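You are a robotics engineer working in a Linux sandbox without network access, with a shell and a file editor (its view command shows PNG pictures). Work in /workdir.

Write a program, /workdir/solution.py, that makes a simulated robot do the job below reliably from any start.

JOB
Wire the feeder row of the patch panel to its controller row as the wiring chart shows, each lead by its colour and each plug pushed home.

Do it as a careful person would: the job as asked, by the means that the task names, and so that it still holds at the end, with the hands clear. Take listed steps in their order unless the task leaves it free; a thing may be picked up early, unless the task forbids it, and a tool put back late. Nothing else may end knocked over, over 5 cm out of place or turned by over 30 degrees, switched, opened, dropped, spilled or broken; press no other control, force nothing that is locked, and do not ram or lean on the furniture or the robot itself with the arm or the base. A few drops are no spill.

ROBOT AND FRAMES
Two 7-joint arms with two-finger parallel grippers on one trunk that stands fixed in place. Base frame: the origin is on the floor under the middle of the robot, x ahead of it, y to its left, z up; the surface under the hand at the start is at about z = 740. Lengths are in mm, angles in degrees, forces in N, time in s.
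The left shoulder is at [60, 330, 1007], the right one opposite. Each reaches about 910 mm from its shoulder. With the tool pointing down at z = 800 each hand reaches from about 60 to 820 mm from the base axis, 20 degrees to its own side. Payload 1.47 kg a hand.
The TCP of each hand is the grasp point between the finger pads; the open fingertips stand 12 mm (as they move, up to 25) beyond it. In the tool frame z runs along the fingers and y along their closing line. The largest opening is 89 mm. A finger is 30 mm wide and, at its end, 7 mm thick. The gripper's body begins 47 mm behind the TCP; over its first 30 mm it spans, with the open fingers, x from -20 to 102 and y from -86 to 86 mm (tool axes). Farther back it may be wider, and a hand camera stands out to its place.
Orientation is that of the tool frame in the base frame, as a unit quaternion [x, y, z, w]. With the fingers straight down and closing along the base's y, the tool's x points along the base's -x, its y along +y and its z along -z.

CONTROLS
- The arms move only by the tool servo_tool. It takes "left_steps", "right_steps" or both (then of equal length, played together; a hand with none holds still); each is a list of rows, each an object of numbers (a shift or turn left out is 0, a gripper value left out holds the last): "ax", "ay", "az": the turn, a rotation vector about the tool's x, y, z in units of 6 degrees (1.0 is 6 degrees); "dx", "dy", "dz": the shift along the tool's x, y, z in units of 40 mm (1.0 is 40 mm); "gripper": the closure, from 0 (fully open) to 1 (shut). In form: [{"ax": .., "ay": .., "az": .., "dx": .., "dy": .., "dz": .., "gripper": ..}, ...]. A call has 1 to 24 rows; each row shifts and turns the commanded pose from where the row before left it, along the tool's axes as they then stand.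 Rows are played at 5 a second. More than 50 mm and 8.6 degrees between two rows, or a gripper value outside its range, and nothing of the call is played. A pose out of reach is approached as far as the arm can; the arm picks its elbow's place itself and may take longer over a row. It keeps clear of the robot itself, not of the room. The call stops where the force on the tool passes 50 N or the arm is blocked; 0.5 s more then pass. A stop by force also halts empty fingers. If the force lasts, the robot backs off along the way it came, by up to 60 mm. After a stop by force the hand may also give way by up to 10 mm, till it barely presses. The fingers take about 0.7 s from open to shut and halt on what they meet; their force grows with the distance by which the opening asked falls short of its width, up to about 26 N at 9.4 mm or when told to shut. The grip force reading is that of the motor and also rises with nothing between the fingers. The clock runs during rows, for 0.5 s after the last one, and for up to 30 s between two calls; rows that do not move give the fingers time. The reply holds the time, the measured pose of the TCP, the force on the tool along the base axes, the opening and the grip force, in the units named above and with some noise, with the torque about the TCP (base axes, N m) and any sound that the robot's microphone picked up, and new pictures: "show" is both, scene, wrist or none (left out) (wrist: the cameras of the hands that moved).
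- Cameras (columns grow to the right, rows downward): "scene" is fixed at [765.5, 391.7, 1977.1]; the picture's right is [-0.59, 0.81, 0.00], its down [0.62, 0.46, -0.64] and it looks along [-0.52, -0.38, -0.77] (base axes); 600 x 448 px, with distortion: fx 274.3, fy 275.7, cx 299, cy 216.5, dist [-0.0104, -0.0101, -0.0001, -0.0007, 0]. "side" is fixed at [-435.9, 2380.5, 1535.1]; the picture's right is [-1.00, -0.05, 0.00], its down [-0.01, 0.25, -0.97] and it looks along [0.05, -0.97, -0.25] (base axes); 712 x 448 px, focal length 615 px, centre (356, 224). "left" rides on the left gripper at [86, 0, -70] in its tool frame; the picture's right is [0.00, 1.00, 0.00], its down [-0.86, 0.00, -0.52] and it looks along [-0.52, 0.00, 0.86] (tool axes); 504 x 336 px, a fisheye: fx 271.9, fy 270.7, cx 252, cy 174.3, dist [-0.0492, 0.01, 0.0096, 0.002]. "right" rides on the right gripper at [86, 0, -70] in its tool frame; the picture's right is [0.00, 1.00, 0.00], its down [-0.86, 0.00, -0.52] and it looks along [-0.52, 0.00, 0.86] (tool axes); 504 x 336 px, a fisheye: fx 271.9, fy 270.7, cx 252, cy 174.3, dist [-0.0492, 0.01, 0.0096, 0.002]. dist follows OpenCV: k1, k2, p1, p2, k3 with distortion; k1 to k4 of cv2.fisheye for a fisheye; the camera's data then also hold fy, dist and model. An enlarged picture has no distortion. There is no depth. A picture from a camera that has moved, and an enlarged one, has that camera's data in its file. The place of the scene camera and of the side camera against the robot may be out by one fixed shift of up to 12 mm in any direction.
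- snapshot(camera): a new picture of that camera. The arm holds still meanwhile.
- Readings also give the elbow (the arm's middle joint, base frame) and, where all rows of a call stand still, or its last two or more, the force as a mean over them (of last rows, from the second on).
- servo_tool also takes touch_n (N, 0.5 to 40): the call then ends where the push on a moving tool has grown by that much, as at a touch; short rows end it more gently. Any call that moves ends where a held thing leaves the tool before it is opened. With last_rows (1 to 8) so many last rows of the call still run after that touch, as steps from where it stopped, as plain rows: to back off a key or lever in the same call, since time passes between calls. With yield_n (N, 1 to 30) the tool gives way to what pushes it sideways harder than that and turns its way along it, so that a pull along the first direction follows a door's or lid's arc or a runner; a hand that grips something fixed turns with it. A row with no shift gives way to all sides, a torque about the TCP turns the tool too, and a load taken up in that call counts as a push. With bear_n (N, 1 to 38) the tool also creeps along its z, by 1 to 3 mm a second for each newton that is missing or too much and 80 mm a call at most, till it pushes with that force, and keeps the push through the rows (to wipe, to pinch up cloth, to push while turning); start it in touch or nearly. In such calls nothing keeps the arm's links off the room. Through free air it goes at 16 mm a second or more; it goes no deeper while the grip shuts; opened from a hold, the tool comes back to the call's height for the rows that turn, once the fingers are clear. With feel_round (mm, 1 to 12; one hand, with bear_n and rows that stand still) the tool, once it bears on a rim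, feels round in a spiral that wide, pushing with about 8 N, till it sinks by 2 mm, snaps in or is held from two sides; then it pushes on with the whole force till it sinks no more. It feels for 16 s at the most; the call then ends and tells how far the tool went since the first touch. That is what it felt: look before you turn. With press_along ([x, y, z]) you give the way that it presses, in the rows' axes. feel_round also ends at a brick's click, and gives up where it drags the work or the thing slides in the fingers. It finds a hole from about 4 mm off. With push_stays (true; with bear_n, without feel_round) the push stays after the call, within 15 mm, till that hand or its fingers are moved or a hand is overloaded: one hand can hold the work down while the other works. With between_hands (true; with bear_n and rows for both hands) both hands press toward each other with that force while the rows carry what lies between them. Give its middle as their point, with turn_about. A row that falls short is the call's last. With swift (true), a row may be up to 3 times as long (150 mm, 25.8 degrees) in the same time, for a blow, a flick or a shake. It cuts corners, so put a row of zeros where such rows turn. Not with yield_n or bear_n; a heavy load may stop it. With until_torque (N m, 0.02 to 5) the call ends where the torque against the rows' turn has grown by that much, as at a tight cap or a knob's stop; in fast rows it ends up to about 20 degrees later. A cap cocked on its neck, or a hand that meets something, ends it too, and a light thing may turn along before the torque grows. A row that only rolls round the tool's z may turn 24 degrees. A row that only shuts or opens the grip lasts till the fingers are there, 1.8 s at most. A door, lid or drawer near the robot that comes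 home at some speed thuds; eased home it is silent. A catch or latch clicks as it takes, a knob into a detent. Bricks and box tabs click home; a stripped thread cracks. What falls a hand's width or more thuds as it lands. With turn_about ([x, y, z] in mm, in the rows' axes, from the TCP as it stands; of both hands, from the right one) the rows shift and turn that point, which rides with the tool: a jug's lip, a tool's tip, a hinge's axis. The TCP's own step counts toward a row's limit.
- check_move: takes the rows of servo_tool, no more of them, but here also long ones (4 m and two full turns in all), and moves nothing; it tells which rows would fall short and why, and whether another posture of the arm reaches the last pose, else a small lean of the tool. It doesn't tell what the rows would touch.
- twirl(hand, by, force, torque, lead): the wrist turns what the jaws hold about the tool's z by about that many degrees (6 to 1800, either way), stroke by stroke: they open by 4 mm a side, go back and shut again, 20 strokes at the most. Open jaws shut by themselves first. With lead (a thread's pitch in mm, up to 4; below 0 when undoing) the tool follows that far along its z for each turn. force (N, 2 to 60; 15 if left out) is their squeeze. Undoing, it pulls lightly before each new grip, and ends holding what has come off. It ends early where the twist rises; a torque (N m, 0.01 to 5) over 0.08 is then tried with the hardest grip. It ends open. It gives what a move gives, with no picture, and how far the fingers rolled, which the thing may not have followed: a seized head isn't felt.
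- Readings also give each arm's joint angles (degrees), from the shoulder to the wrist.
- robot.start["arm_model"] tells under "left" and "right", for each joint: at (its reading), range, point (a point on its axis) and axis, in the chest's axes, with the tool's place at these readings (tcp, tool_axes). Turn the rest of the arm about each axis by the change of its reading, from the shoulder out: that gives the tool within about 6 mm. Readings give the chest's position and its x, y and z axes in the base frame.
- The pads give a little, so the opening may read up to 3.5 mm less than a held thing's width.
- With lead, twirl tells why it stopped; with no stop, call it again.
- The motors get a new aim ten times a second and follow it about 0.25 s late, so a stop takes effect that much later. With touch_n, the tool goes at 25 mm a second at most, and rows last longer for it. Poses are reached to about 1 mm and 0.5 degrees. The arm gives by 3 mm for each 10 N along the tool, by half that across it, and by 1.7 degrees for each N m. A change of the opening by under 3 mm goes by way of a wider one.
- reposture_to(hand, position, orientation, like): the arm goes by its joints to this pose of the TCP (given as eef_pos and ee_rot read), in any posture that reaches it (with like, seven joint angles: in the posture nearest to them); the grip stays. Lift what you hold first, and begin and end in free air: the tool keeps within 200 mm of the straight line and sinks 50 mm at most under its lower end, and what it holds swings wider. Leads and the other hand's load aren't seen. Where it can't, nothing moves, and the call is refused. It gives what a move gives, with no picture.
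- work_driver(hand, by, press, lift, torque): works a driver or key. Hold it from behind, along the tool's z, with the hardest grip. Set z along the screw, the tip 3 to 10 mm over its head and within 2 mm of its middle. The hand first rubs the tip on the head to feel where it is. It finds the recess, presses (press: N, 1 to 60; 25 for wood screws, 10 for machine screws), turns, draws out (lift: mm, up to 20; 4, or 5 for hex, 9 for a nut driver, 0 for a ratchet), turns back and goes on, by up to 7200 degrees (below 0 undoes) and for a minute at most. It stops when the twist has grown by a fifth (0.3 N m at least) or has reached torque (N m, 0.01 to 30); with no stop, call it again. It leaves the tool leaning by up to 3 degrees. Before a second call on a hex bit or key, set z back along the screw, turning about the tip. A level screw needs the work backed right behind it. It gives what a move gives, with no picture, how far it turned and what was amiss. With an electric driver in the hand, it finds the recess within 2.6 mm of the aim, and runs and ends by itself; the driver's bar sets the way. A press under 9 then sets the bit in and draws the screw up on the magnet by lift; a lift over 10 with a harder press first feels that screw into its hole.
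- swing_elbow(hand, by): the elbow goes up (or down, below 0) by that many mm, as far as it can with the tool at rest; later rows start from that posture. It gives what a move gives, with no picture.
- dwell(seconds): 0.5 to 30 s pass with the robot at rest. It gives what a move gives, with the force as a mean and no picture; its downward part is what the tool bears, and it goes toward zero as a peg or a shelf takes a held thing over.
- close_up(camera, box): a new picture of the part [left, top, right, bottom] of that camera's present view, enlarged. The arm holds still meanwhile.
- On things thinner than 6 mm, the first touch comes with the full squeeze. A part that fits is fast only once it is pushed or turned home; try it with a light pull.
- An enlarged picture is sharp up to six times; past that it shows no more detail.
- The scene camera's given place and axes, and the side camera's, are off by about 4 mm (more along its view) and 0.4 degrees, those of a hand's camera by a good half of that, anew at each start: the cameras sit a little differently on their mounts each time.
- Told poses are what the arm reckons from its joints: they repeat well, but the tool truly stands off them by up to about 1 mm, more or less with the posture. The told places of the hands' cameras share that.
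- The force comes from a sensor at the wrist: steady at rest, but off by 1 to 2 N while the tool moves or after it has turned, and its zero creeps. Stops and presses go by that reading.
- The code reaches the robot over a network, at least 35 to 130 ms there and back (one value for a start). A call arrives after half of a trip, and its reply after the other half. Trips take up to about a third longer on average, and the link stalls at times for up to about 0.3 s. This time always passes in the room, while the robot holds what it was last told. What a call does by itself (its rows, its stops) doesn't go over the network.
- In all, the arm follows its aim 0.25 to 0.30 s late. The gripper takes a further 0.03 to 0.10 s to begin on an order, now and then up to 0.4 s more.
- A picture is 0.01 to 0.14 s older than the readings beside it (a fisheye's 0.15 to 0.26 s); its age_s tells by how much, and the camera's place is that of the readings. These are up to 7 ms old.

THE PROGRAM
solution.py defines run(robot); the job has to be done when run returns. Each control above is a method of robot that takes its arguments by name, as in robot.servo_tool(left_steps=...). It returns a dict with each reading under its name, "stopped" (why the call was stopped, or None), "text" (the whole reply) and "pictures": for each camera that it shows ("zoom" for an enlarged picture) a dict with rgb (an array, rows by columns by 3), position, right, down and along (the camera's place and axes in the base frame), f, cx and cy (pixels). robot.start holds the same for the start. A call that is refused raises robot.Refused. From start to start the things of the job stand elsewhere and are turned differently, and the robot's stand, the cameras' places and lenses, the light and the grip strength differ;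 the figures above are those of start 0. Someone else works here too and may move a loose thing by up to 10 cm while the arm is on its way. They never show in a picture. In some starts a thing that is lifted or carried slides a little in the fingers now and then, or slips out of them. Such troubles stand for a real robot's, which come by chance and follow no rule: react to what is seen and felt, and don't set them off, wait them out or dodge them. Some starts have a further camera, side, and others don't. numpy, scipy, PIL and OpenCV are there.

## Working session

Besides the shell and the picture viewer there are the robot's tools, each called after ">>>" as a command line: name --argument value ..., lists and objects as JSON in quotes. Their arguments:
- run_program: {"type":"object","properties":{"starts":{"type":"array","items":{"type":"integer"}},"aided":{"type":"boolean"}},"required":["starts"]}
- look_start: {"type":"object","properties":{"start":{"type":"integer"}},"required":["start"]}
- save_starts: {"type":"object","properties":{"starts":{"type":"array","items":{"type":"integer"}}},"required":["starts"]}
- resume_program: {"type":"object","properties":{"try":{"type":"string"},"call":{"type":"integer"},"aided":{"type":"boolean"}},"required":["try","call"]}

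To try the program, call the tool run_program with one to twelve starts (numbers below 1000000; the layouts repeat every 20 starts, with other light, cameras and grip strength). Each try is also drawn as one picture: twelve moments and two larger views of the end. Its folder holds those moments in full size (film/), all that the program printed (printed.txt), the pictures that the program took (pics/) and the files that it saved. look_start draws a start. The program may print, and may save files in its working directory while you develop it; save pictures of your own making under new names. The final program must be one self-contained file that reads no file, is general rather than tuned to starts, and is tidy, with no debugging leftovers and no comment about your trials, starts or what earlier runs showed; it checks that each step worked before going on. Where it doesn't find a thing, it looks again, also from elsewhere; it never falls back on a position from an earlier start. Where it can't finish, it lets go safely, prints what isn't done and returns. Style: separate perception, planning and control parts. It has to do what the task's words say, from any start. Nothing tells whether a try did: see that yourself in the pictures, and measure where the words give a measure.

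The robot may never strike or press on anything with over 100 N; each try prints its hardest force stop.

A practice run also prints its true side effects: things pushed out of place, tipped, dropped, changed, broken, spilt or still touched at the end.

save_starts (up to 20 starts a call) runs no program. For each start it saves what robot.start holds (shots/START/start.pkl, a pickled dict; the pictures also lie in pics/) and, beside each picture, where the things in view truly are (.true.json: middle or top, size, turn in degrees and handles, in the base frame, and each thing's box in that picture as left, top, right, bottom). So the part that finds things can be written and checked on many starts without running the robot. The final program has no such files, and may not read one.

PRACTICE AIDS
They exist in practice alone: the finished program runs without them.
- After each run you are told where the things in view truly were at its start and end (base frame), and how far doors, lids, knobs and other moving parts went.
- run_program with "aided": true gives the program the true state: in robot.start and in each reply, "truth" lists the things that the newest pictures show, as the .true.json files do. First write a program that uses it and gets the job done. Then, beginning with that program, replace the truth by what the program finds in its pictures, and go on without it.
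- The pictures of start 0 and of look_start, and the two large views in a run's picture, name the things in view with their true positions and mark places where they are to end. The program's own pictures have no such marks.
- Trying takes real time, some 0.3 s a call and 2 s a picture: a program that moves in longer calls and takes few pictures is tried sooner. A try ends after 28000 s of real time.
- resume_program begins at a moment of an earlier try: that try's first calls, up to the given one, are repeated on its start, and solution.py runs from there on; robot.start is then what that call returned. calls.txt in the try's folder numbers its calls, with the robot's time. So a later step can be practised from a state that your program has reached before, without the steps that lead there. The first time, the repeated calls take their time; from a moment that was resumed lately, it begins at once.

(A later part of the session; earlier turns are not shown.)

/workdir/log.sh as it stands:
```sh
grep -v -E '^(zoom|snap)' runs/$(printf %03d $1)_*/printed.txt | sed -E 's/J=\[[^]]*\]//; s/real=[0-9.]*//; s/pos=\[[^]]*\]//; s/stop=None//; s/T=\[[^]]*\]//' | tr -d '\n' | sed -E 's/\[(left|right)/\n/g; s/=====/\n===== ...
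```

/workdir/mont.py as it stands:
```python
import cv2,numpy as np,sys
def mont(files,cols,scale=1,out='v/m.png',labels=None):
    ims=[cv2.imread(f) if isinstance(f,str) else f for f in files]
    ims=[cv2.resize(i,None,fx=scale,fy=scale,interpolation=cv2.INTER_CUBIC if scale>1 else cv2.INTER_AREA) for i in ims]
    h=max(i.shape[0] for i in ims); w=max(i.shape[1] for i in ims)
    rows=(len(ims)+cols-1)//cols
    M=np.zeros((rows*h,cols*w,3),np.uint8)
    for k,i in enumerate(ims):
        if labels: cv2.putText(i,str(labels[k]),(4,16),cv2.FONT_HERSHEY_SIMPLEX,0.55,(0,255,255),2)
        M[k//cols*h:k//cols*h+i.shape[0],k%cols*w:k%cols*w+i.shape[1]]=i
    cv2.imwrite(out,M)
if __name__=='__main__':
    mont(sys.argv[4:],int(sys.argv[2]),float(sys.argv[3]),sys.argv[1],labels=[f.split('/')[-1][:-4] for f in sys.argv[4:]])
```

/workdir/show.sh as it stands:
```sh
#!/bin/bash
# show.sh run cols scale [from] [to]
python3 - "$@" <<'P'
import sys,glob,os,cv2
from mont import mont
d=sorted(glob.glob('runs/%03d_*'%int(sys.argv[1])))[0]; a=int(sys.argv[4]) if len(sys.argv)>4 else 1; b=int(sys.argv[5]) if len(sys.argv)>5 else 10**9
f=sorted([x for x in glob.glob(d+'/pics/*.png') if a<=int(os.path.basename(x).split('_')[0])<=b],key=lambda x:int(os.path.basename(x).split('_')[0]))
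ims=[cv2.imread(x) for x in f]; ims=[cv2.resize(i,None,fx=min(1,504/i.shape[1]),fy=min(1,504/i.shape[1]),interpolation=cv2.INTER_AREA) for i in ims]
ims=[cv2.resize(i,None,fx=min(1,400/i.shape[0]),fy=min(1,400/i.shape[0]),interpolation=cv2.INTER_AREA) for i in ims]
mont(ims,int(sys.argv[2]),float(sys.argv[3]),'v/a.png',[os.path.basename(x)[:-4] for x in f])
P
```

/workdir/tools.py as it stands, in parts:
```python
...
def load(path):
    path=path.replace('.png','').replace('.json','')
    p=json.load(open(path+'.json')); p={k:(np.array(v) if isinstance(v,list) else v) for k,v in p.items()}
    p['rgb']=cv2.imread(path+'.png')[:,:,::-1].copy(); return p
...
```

View /workdir/start0/pics/000_scene.png

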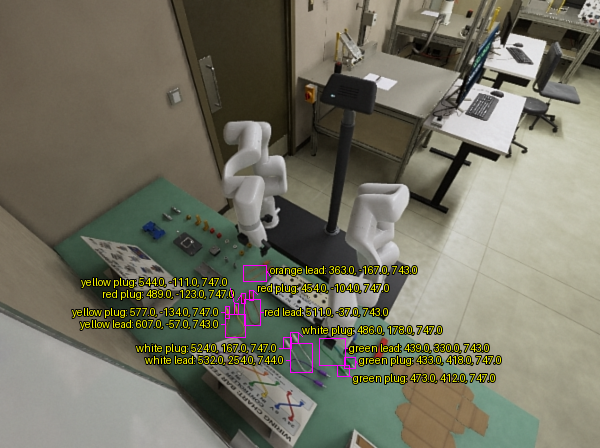

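```bash
cd /workdir; ls runs/009_start0 runs/009_start0/pics | head -150 | tr '\n' ' '; ./show.sh 9 5 0.62 1 62
```

```text
runs/009_start0: calls.txt film film.png pics printed.txt solution.py  runs/009_start0/pics: 000_left.json 000_left.png 000_right.json 000_right.png 000_scene.json 000_scene.png 000_side.json 000_side.png 003_left.json 003_left.png 005_left.json 005_left.png 015_right.json 015_right.png 017_right.json 017_right.png 018_zoom.json 018_zoom.png 020_right.json 020_right.png 021_zoom.json 021_zoom.png 024_right.json 024_right.png 026_zoom.json 026_zoom.png 028_left.json 028_left.png 029_scene.json 029_scene.png 033_left.json 033_left.png 036_left.json 036_left.png 037_zoom.json 037_zoom.png 039_left.json 039_left.png 040_zoom.json 040_zoom.png 042_left.json 042_left.png 044_zoom.json 044_zoom.png 047_zoom.json 047_zoom.png 050_zoom.json 050_zoom.png 053_right.json 053_right.png 054_zoom.json 054_zoom.png 063_left.json 063_left.png 064_zoom.json 064_zoom.png 070_left.json 070_left.png 073_zoom.json 073_zoom.png 074_right.json 074_right.png 076_right.json 076_right.png 084_left.json 084_left.png 086_left.json 086_left.png 087_zoom.json 087_zoom.png 090_left.json 090_left.png 091_zoom.json 091_zoom.png 093_left.json 093_left.png 095_zoom.json 095_zoom.png 097_right.json 097_right.png 098_scene.json 098_scene.png 102_right.json 102_right.png 105_right.json 105_right.png 106_zoom.json 106_zoom.png 108_right.json 108_right.png 109_zoom.json 109_zoom.png 111_right.json 111_right.png 113_zoom.json 113_zoom.png 115_zoom.json 115_zoom.png 119_zoom.json 119_zoom.png 121_right.json 121_right.png 122_zoom.json 122_zoom.png 131_left.json 131_left.png 132_zoom.json 132_zoom.png 138_left.json 138_left.png 140_zoom.json 140_zoom.png 141_left.json 141_left.png 144_left.json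 144_left.png 152_right.json 152_right.png 154_right.json 154_right.png 155_zoom.json 155_zoom.png 157_right.json 157_right.png 158_zoom.json 158_zoom.png 160_right.json 160_right.png 162_zoom.json 162_zoom.png 165_left.json 165_left.png 166_scene.json 166_scene.png 170_left.json 170_left.png 172_left.json 172_left.png 173_zoom.json 173_zoom.png 175_left.json 
```

View /workdir/v/a.png

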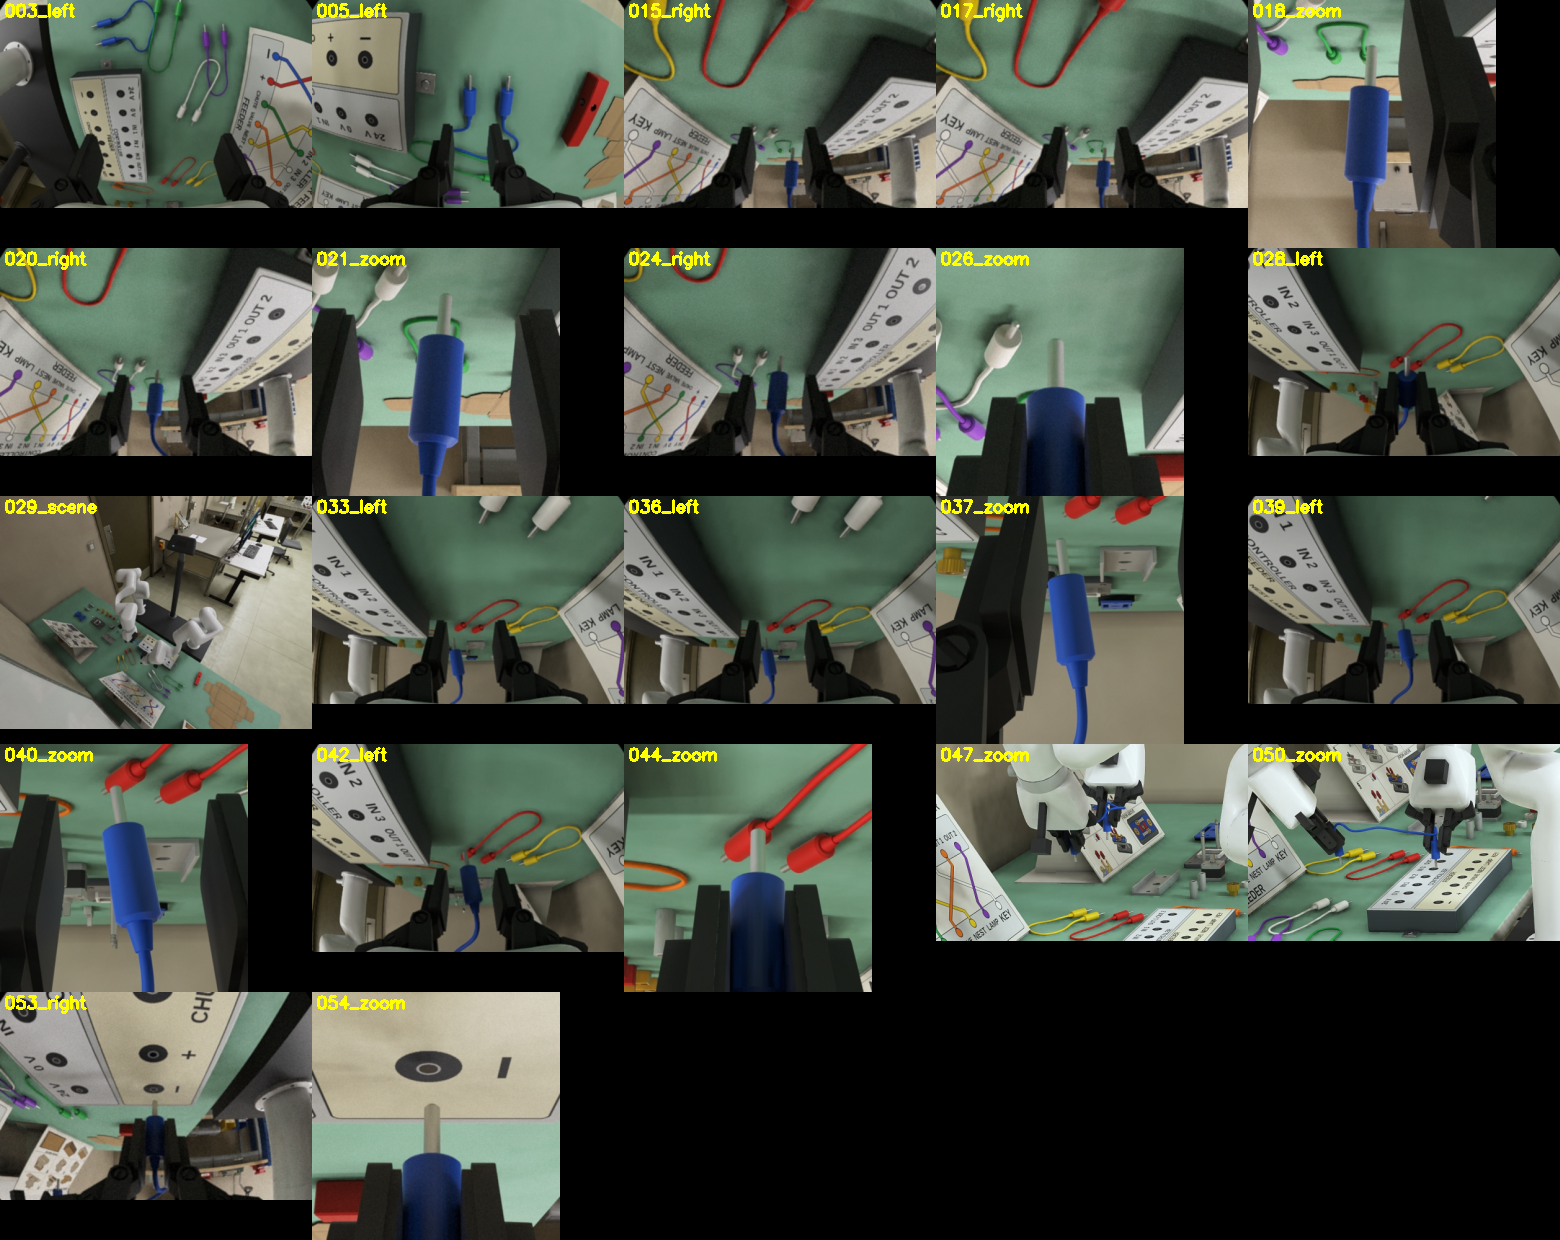

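```bash
cd /workdir; ls runs/009_start0/pics | grep png | tail -50 | tr '\n' ' '; grep -n -E "snapshot|close_up" runs/009_start0/calls.txt | tail -5; head -c 1500 runs/009_start0/calls.txt; python3 - <<'P'
import pickle
s=pickle.load(open('shots/0/start.pkl','rb'))
print(s.keys()); print(s['arm_model']); print(s['text'])
P
```

```text
218_left.png 220_left.png 221_zoom.png 223_left.png 224_zoom.png 226_left.png 229_zoom.png 231_right.png 232_scene.png 236_right.png 238_right.png 239_zoom.png 241_right.png 242_zoom.png 244_right.png 246_zoom.png 248_zoom.png 252_zoom.png 254_right.png 255_zoom.png 263_left.png 264_zoom.png 270_left.png 272_zoom.png 273_right.png 275_right.png 282_left.png 284_left.png 285_zoom.png 287_left.png 288_zoom.png 290_left.png 292_zoom.png 294_right.png 295_scene.png 299_right.png 301_right.png 302_zoom.png 304_right.png 305_zoom.png 307_right.png 309_zoom.png 311_zoom.png 314_zoom.png 317_right.png 318_zoom.png 325_left.png 326_zoom.png 332_left.png 334_zoom.png 285:285 382.0 s close_up
292:292 392.2 s snapshot
293:293 392.3 s close_up
298:298 410.7 s snapshot
300:300 413.6 s close_up
1 5.6 s servo_tool
2 5.7 s snapshot
3 10.1 s servo_tool
4 10.2 s snapshot
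5 12.1 s servo_tool
6 13.1 s servo_tool
7 18.8 s servo_tool
8 20.1 s servo_tool
9 23.4 s servo_tool
10 26.0 s dwell
11 26.1 s snapshot
12 28.6 s dwell
13 28.7 s snapshot
14 28.8 s close_up
15 29.8 s servo_tool
16 29.9 s snapshot
17 30.0 s close_up
18 31.4 s servo_tool
19 31.5 s snapshot
20 32.7 s servo_tool
21 32.8 s close_up
22 35.7 s servo_tool
23 35.8 s snapshot
24 35.9 s snapshot
25 37.1 s servo_tool
26 38.1 s servo_tool
27 40.7 s dwell
28 40.7 s snapshot
29 43.3 s dwell
30 43.4 s snapshot
31 43.5 s close_up
32 44.5 s servo_tool
33 44.6 s snapshot
34 44.6 s close_up
35 46.1 s servo_tool
36 46.1 s snapshot
37 47.4 s servo_tool
38 47.5 s close_up
39 49.5 s servo_tool
40 49.6 s close_up
41 53.0 s servo_tool
42 54.4 s servo_tool
43 54.6 s close_up
44 55.9 s servo_tool
45 56.0 s snapshot
46 56.0 s close_up
47 65.8 s servo_tool
48 66.8 s servo_tool
49 68.2 s servo_tool
50 71.7 s servo_tool
51 73.5 s servo_tool
52 74.7 s servo_tool
53 74.8 s snapshot
54 74.8 s close_up
55 92.7 s servo_tool
56 94.1 s servo_tool
57 95.5 s servo_tool
58 97.2 s servo_tool
59 97.2 s snapshot
60 100.1 s servo_tool
61 100.2 s close_up
62 100.2 s snapshot
63 102.7 s servo_tool
64 102.7 s snapshot
65 104.6 s servo_tool
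66 105.7 s servo_tool
67 110.0 s servo_tool
68 112.6 s servo_tool
69 115.2 s dwell
70 115.2 s snapshot
71 117.8 s dwell
72 117.9 s snapshot
73 118.0 s close_up
74 118.9 s servo_tool
75 119.0 s snapshot
76 119.1 s clodict_keys(['stopped', 'text', 'time', 'left_eef_pos', 'left_ee_rot', 'left_wrist_force', 'left_ft_torque', 'left_opening', 'left_grasp_force', 'left_joint angles', 'left_elbow', 'right_eef_pos', 'right_ee_rot', 'right_wrist_force', 'right_ft_torque', 'right_opening', 'right_grasp_force', 'right_joint angles', 'right_elbow', 'chest position', 'chest axes', 'pictures', 'arm_model'])
{'left': {'at': [-65.78, -24.45, 56.82, 124.51, 21.45, 70.85, 161.05], 'range': [[-175.0, 175.0], [-116.0, 118.0], [-175.0, 175.0], [-3.0, 181.0], [-175.0, 175.0], [-95.0, 178.0], [-175.0, 175.0]], 'point': [[60.0, 330.0, 0.0], [60.0, 330.0, 0.0], [10.3, 219.4, 266.7], [61.1, 225.2, 278.6], [398.7, 310.6, 234.0], [398.7, 310.6, 234.0], [470.5, 335.2, 136.9]], 'axis': [[0.0, 0.0, -1.0], [-0.912, 0.4102, 0.0], [0.1698, 0.3775, -0.9103], [-0.1867, 0.9193, 0.3464], [-0.8936, -0.3054, 0.3291], [-0.323, 0.9464, 0.0012], [0.0014, -0.0008, 1.0]], 'slides': [False, False, False, False, False, False, False], 'tcp': [470.3, 335.4, -12.9], 'tool_axes': [[-1.0, 0.0019, 0.0014], [0.0019, 1.0, 0.0008], [-0.0014, 0.0008, -1.0]]}, 'right': {'at': [45.74, -15.34, -7.73, 114.7, -2.06, 80.48, -141.33], 'range': [[-175.0, 175.0], [-116.0, 118.0], [-175.0, 175.0], [-3.0, 181.0], [-175.0, 175.0], [-95.0, 178.0], [-175.0, 175.0]], 'point': [[60.0, -330.0, 0.0], [60.0, -330.0, 0.0], [5.9, -385.5, 282.6], [46.0, -354.5, 296.3], [321.6, -137.9, 316.3], [321.6, -137.9, 316.3], [381.0, -90.4, 219.3]], 'axis': [[0.0, 0.0, 1.0], [-0.7162, 0.6979, 0.0], [-0.1846, -0.1895, 0.9644], [-0.6191, 0.7845, 0.0356], [0.7706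, 0.6157, -0.1648], [-0.6242, 0.7813, 0.0002], [0.0003, 0.0005, -1.0]], 'slides': [False, False, False, False, False, False, False], 'tcp': [381.1, -90.3, 69.5], 'tool_axes': [[-1.0, 0.0008, -0.0003], [0.0008, 1.0, 0.0005], [0.0003, 0.0005, -1.0]]}}
time: 0.0
left_eef_pos: [470.3, 335.4, 994.1]
left_ee_rot: [0.001, 1.0, 0.0, -0.001]
left_wrist_force: [0.0, 0.0, 0.0]
left_ft_torque: [0.0, 0.0, 0.0]
left_opening: 88.8
left_grasp_force: 0.0
left_joint angles: [-65.8, -24.5, 56.8, 124.5, 21.4, 70.8, 161.0]
left_elbow: [61.0, 225.0, 1286.0]
right_eef_pos: [380.9, -90.5, 1076.6]
right_ee_rot: [0.0, 1.0, 0.0, 0.0]
right_wrist_force: [0.0, 0.0, 0.0]
right_ft_torque: [0.0, 0.0, 0.0]
right_opening: 88.8
right_grasp_force: 0.1
right_joint angles: [45.7, -15.3, -7.7, 114.7, -2.1, 80.5, -141.3]
right_elbow: [46.0, -355.0, 1302.9]
chest position: [0.1, -0.0, 1006.9]
chest axes: [[1.0, 0.0, 0.0], [0.0, 1.0, 0.0], [0.0, 0.0, 1.0]]
```

```bash
cd /workdir; ls runs/009_start0/pics | grep -E "(070|138|20[0-9]|270|332|272|334)_.*png"; python3 - <<'P'
from mont import mont
d='runs/009_start0/pics/'
mont([d+x+'.png' for x in ['070_left','138_left','270_left','332_left','272_zoom','334_zoom']],3,1,'v/a.png')
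P
```

```text
070_left.png
138_left.png
204_left.png
206_zoom.png
207_right.png
209_right.png
270_left.png
272_zoom.png
332_left.png
334_zoom.png
```

View /workdir/v/a.png

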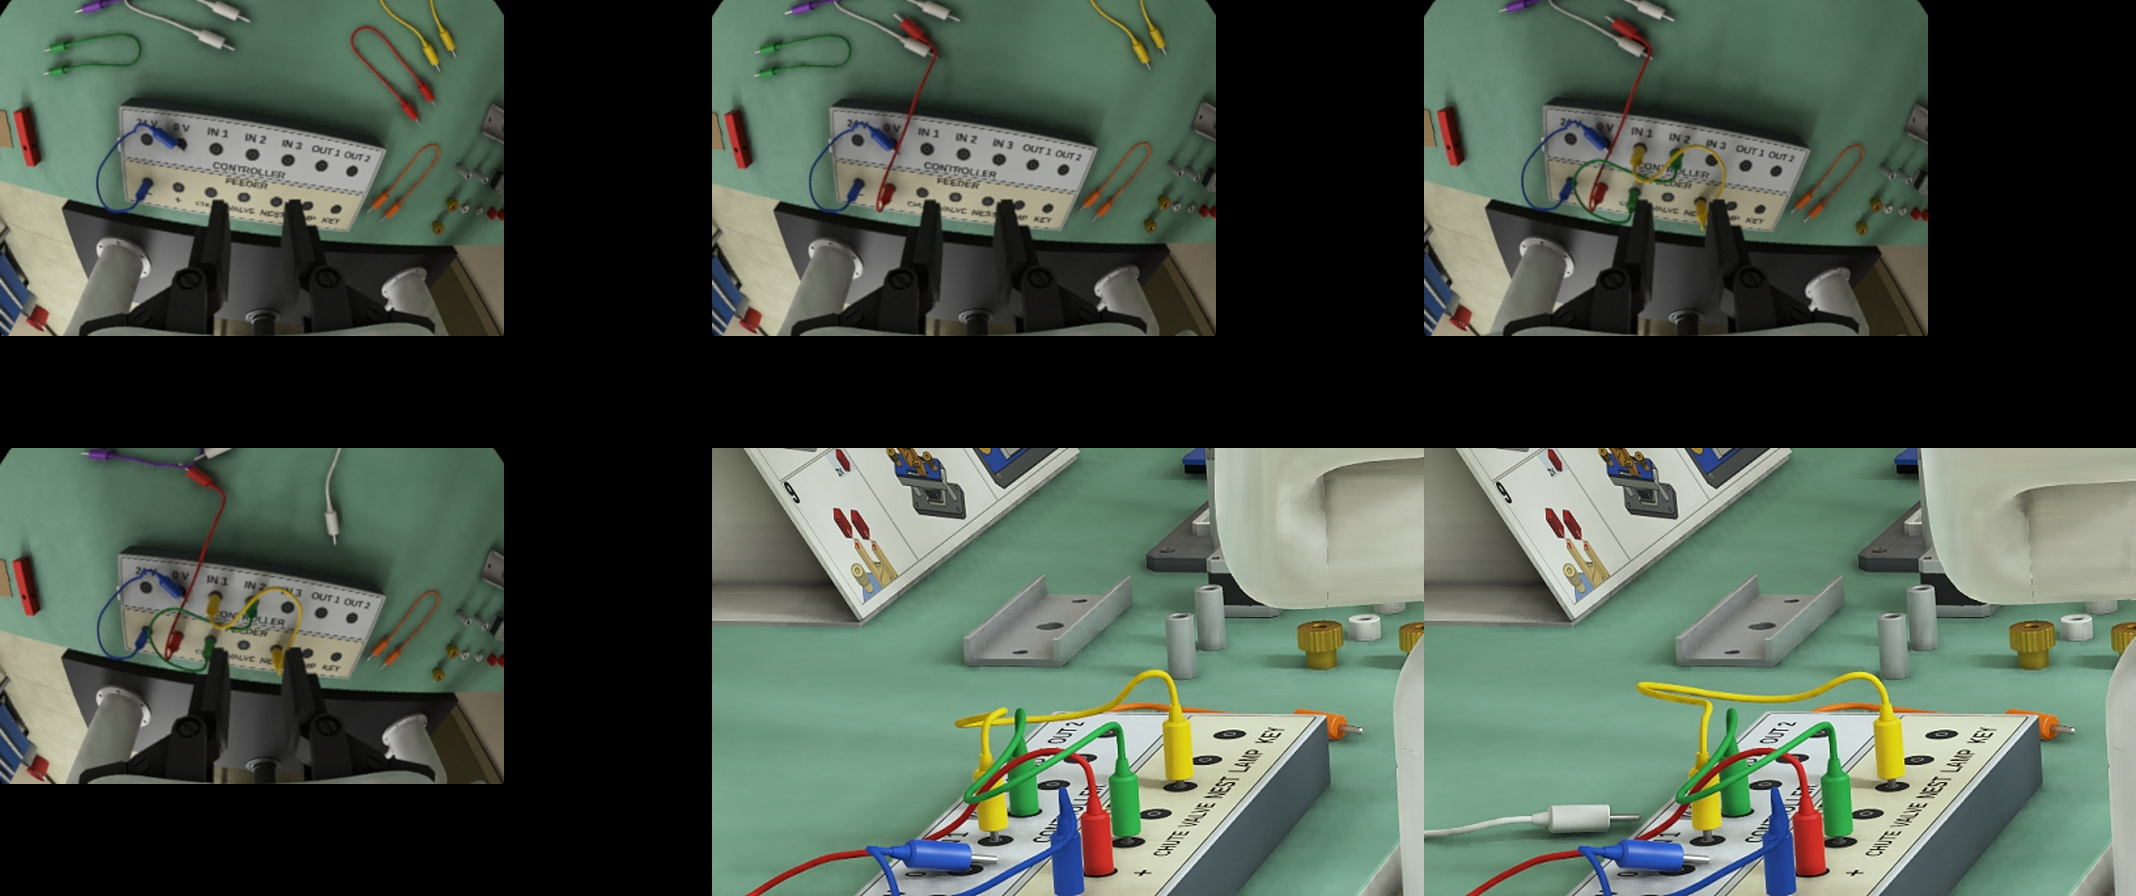

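```bash
cd /workdir; grep -E '^\[right' runs/009_start0/printed.txt | sed -E 's/real=[0-9.]*//; s/F=\[[^]]*\]//; s/op=[0-9.]*//' | awk 'NR%2==1' | head -48 | cut -c1-130; python3 - <<'P'
import json,glob
zs=set()
for s in range(20):
    for f in glob.glob(f'shots/{s}/pics/*scene*.true.json'):
        t=json.load(open(f)); t=t['things'] if isinstance(t,dict) else t
        zs|={round(x['centre'][2]) for x in t if 'plug' in x['name']}
print(zs)
import pickle
for s in range(20):
    d=pickle.load(open(f'shots/{s}/start.pkl','rb')); print(s,d['left_eef_pos'],d['right_eef_pos'],d['chest position'],list(d['pictures']),d['left_ee_rot'],d['right_ee_rot'])
P
```

```text
[right n=24 t=5.6 ] pos=[429.5, -249.4, 999.6]   J=[11.6, -18.6, 0.5, 130.3, 0.3, 68.5, 12.0]
[right n=2 t=29.8 ] pos=[459.5, -1.8, 849.2]   J=[18.6, 12.1, 14.1, 129.7, 56.6, 31.7, 74.3]
[right n=1 t=32.7 ] pos=[459.4, 32.2, 849.1]   J=[21.1, 15.1, 15.4, 126.2, 56.1, 29.7, 77.7]
[right n=7 t=49.5 ] pos=[470.4, -43.9, 969.7]   J=[20.5, -2.7, 3.3, 126.8, 43.9, 49.4, 86.6]
[right n=4 t=54.4 ] pos=[291.2, 230.0, 889.0]   J=[41.4, 18.5, 27.1, 121.9, 32.9, 11.2, 124.1]
[right n=3 t=65.8 ] pos=[292.8, 228.5, 816.9]   J=[33.6, 31.2, 37.1, 122.4, 37.9, -1.6, 112.6]
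[right n=4 t=68.2 ] pos=[293.1, 186.5, 872.2]   J=[22.5, 17.6, 45.3, 130.2, 43.9, 5.5, 109.8]
[right n=9 t=102.7 ] pos=[490.8, -118.7, 830.1]   J=[-4.7, 15.3, 31.5, 124.9, -11.7, 42.6, 151.5]
[right n=1 t=105.7 ] pos=[491.4, -119.7, 766.5]   J=[-0.8, 23.7, 26.4, 126.0, -18.7, 33.8, 156.2]
[right n=11 t=124.9 ] pos=[469.5, 14.7, 851.1]   J=[-10.5, 19.3, 45.7, 128.0, 40.8, 24.6, 85.8]
[right n=2 t=127.3 ] pos=[470.0, -28.3, 828.8]   J=[-16.2, 19.4, 46.3, 131.7, 44.7, 24.9, 76.9]
[right n=4 t=135.1 ] pos=[470.2, 31.6, 836.5]   J=[-6.5, 23.0, 44.0, 126.6, 40.6, 20.8, 86.2]
[right n=7 t=138.5 ] pos=[470.4, -43.7, 969.6]   J=[-18.3, -3.4, 41.5, 126.4, 45.9, 50.9, 85.3]
[right n=4 t=143.2 ] pos=[292.1, 185.3, 888.8]   J=[9.0, 18.1, 56.3, 132.1, 17.1, 6.8, 133.4]
[right n=3 t=149.5 ] pos=[292.5, 185.6, 813.3]   J=[18.0, 30.5, 46.8, 133.0, 13.7, -5.9, 130.3]
[right n=4 t=151.9 ] pos=[292.8, 144.2, 869.6]   J=[-7.6, 20.5, 69.8, 140.3, 17.0, 1.3, 128.6]
[right n=9 t=197.2 ] pos=[469.8, -29.4, 829.7]   J=[-42.4, 38.7, 69.2, 134.8, -9.1, 17.4, 116.3]
[right n=4 t=205.0 ] pos=[474.2, 29.7, 830.8]   J=[-27.9, 38.9, 62.6, 128.1, -7.8, 16.0, 120.6]
[right n=11 t=209.2 ] pos=[469.4, -26.9, 1049.4]   J=[-27.3, 15.6, 72.7, 96.2, -15.3, 79.3, 137.9]
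[right n=11 t=225.7 ] pos=[292.8, 140.9, 979.8]   J=[-57.1, 13.5, 118.9, 134.7, 14.5, 22.0, 137.4]
[right n=3 t=228.6 ] pos=[292.3, 140.6, 837.2]   J=[2.7, 22.9, 60.6, 140.1, 25.2, -2.2, 120.3]
[right n=1 t=233.6 ] pos=[291.8, 139.6, 817.2]   J=[5.6, 27.0, 57.8, 140.6, 24.7, -7.0, 118.7]
[right n=12 t=238.0 ] pos=[399.8, -249.8, 1000.2]   J=[-114.1, 36.0, 137.2, 134.4, -24.3, 74.7, 125.7]
[right n=5 t=258.9 ] pos=[579.2, -130.3, 766.2]   J=[-121.9, -41.5, 138.3, 105.8, 37.0, 47.1, 122.2]
[right n=20 t=264.6 ] pos=[469.9, -20.4, 1080.6]   J=[-97.1, -10.7, 128.6, 89.7, 8.4, 83.6, 121.2]
[right n=1 t=283.1 ] pos=[469.3, 15.1, 850.1]   J=[-109.8, -18.7, 140.1, 124.5, 70.3, 43.5, 68.4]
[right n=1 t=290.3 ] pos=[477.7, -1.7, 839.2]   J=[-112.0, -20.1, 140.2, 124.5, 70.8, 44.3, 66.3]
[right n=1 t=293.3 ] pos=[475.3, 33.5, 838.3]   J=[-111.7, -22.4, 143.4, 121.4, 72.9, 43.0, 68.4]
[right n=10 t=298.3 ] pos=[291.3, 50.3, 978.9]   J=[-100.6, 23.7, 154.6, 148.0, 23.4, 26.5, 124.9]
[right n=3 t=301.0 ] pos=[292.0, 50.8, 836.6]   J=[-64.8, -1.0, 123.2, 146.6, 83.0, 18.0, 70.9]
[right n=1 t=307.9 ] pos=[292.1, 48.7, 817.7]   J=[-65.2, -7.1, 122.1, 145.8, 95.3, 23.9, 59.5]
[right n=9 t=311.9 ] pos=[400.9, -251.0, 998.1]   J=[-135.8, 27.5, 153.4, 135.0, -12.4, 70.6, 114.6]
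[right n=5 t=341.3 ] pos=[526.0, 169.8, 766.5]   J=[-114.1, -62.1, 146.1, 62.9, 33.5, 63.9, 140.4]
[right n=21 t=344.9 ] pos=[525.5, 168.6, 992.2]   J=[-126.1, -60.0, 146.8, 23.8, 28.9, 99.3, 149.2]
[right n=1 t=363.2 ] pos=[470.6, 14.7, 849.5]   J=[-100.2, -22.4, 129.1, 124.1, 74.4, 47.4, 66.8]
[right n=2 t=370.6 ] pos=[460.5, -30.7, 770.1]   J=[-107.6, -30.2, 133.8, 128.5, 87.6, 49.5, 50.4]
[right n=1 t=373.5 ] pos=[460.5, 4.9, 772.2]   J=[-104.7, -32.2, 134.7, 125.3, 88.8, 47.9, 54.2]
[right n=10 t=378.9 ] pos=[291.2, -39.3, 979.4]   J=[-112.3, 40.3, 153.8, 157.9, 14.1, 35.1, 123.6]
[right n=3 t=381.9 ] pos=[292.2, -39.3, 837.9]   J=[-76.7, 25.0, 121.7, 164.5, 46.7, 5.5, 86.9]
[right n=1 t=386.2 ] pos=[292.9, -39.1, 808.9]   J=[-56.3, 25.9, 104.1, 160.7, 67.9, -0.4, 65.3]
[right n=7 t=389.7 ] pos=[401.4, -249.7, 1000.8]   J=[-134.5, 27.6, 152.7, 134.4, -13.0, 71.2, 115.4]
{747}
0 [470.3, 335.4, 994.1] [380.9, -90.5, 1076.6] [0.1, -0.0, 1006.9] ['scene', 'right', 'left', 'side'] [0.001, 1.0, 0.0, -0.001] [0.0, 1.0, 0.0, 0.0]
1 [387.8, 52.0, 1066.5] [369.2, -279.1, 1078.3] [0.0, -0.0, 1006.8] ['scene', 'right', 'left', 'side'] [-0.001, 1.0, 0.0, -0.002] [0.0, 1.0, 0.0, 0.0]
2 [382.5, 83.6, 1081.1] [401.6, -300.4, 1040.7] [-0.1, 0.1, 1007.0] ['scene', 'right', 'left', 'side'] [0.0, 1.0, 0.0, 0.0] [-0.001, 1.0, -0.001, -0.001]
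3 [420.8, 192.4, 1014.1] [435.3, -156.8, 1032.3] [-0.1, 0.0, 1007.0] ['scene', 'right', 'left', 'side'] [0.0, 1.0, 0.0, 0.0] [-0.001, 1.0, 0.0, 0.0]
4 [362.8, 146.1, 1092.1] [418.0, -199.0, 1072.2] [-0.1, 0.1, 1007.0] ['scene', 'right', 'left', 'side'] [0.001, 1.0, 0.0, 0.0] [0.0, 1.0, 0.0, 0.0]
5 [393.4, 243.6, 1100.3] [445.8, -124.2, 1036.8] [-0.1, -0.0, 1007.0] ['scene', 'right', 'left', 'side'] [0.001, 1.0, 0.001, -0.001] [0.0, 1.0, 0.0, 0.0]
6 [442.6, 136.3, 999.5] [416.0, -202.7, 1016.9] [-0.0, -0.2, 1007.1] ['scene', 'right', 'left', 'side'] [-0.001, 1.0, 0.0, 0.001] [0.0, 1.0, 0.0, 0.0]
7 [423.0, 186.9, 1036.6] [383.7, -78.4, 1066.2] [-0.2, 0.0, 1007.1] ['scene', 'right', 'left', 'side'] [0.0, 1.0, 0.001, 0.001] [0.0, 1.0, 0.0, 0.0]
8 [387.3, 254.3, 1082.1] [456.5, -76.4, 1002.7] [0.1, -0.2, 1007.0] ['scene', 'right', 'left', 'side'] [-0.001, 1.0, 0.0, 0.003] [0.0, 1.0, 0.0, 0.0]
9 [400.3, 232.1, 1042.2] [441.1, -139.8, 1060.1] [0.3, -0.1, 1007.0] ['scene', 'right', 'left', 'side'] [0.0, 1.0, 0.0, 0.0] [0.0, 1.0, 0.001, 0.0]
10 [445.4, 125.6, 1026.7] [434.0, -160.9, 1017.7] [0.2, -0.0, 1007.0] ['scene', 'right', 'left', 'side'] [0.0, 1.0, 0.0, 0.0] [0.0, 1.0, 0.0, 0.0]
11 [434.0, 160.4, 1002.5] [404.3, -225.3, 1044.8] [0.0, 0.1, 1007.0] ['scene', 'right', 'left', 'side'] [-0.001, 1.0, 0.0, 0.0] [0.0, 1.0, 0.0, 0.001]
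12 [437.3, 152.0, 995.7] [430.5, -289.3, 1098.2] [0.1, 0.0, 1006.9] ['scene', 'right', 'left', 'side'] [-0.001, 1.0, 0.0, 0.0] [-0.001, 1.0, 0.0, 0.0]
13 [384.0, 77.1, 1093.3] [388.9, -250.3, 1066.8] [0.0, 0.1, 1006.9] ['scene', 'right', 'left', 'side'] [-0.001, 1.0, 0.0, 0.0] [0.0, 1.0, 0.0, 0.0]
14 [425.1, 183.3, 1078.7] [409.2, -215.9, 1096.6] [0.1, -0.2, 1007.1] ['scene', 'right', 'left', 'side'] [-0.001, 1.0, 0.0, 0.001] [0.0, 1.0, 0.0, 0.0]
15 [344.6, 611.5, 1078.9] [440.0, -143.2, 1063.4] [0.1, 0.1, 1006.9] ['scene', 'right', 'left', 'side'] [0.0, 1.0, 0.0, 0.0] [0.0, 1.0, 0.001, 0.001]
16 [436.5, 153.6, 1003.2] [411.0, -212.2, 1087.2] [-0.1, 0.1, 1007.0] ['scene', 'right', 'left', 'side'] [-0.001, 1.0, 0.0, 0.0] [-0.001, 1.0, 0.0, 0.0]
17 [402.6, 228.0, 1075.9] [425.5, -182.0, 1056.0] [-0.0, 0.1, 1007.1] ['scene', 'right', 'left', 'side'] [0.0, 1.0, 0.0, 0.0] [0.0, 1.0, 0.0, 0.001]
18 [421.0, 191.7, 1067.2] [356.3, -164.0, 1091.2] [-0.0, -0.0, 1006.9] ['scene', 'right', 'left', 'side'] [0.0, 1.0, 0.0, 0.0] [0.002, 1.0, 0.0, 0.0]
19 [460.0, 51.8, 999.2] [413.2, -338.2, 1018.4] [-0.1, -0.1, 1007.2] ['scene', 'right', 'left', 'side'] [-0.003, 1.0, 0.0, 0.0] [-0.001, 1.0, 0.001, 0.0]
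```

```bash
cd /workdir; ls v; cat runs/009_start0/pics/021_zoom.json; echo; cat runs/009_start0/pics/020_right.json; python3 -c "import mujoco" ; python3 -c "import scipy,cv2,numpy;print(scipy.__version__,cv2.__version__,numpy.__version__)"
```

```text
a.png
b.png
c.png
{"position": [458.5, -112.7, 859.1], "right": [-1.0, -0.0027, 0.0002], "down": [-0.0009, 0.4089, 0.9125], "along": [-0.0026, 0.9125, -0.4089], "f": 1060.8, "cx": 260.6, "cy": 2.4, "age_s": 0.182}
{"position": [458.5, -112.6, 859.1], "right": [-1.0, -0.0027, 0.0003], "down": [-0.0008, 0.4091, 0.9125], "along": [-0.0026, 0.9125, -0.4091], "f": 271.9, "cx": 252.0, "cy": 174.3, "fy": 270.7, "dist": [-0.0492, 0.01, 0.0096, 0.002], "model": "fisheye", "age_s": 0.202}1.16.1 4.12.0 2.3.5
```

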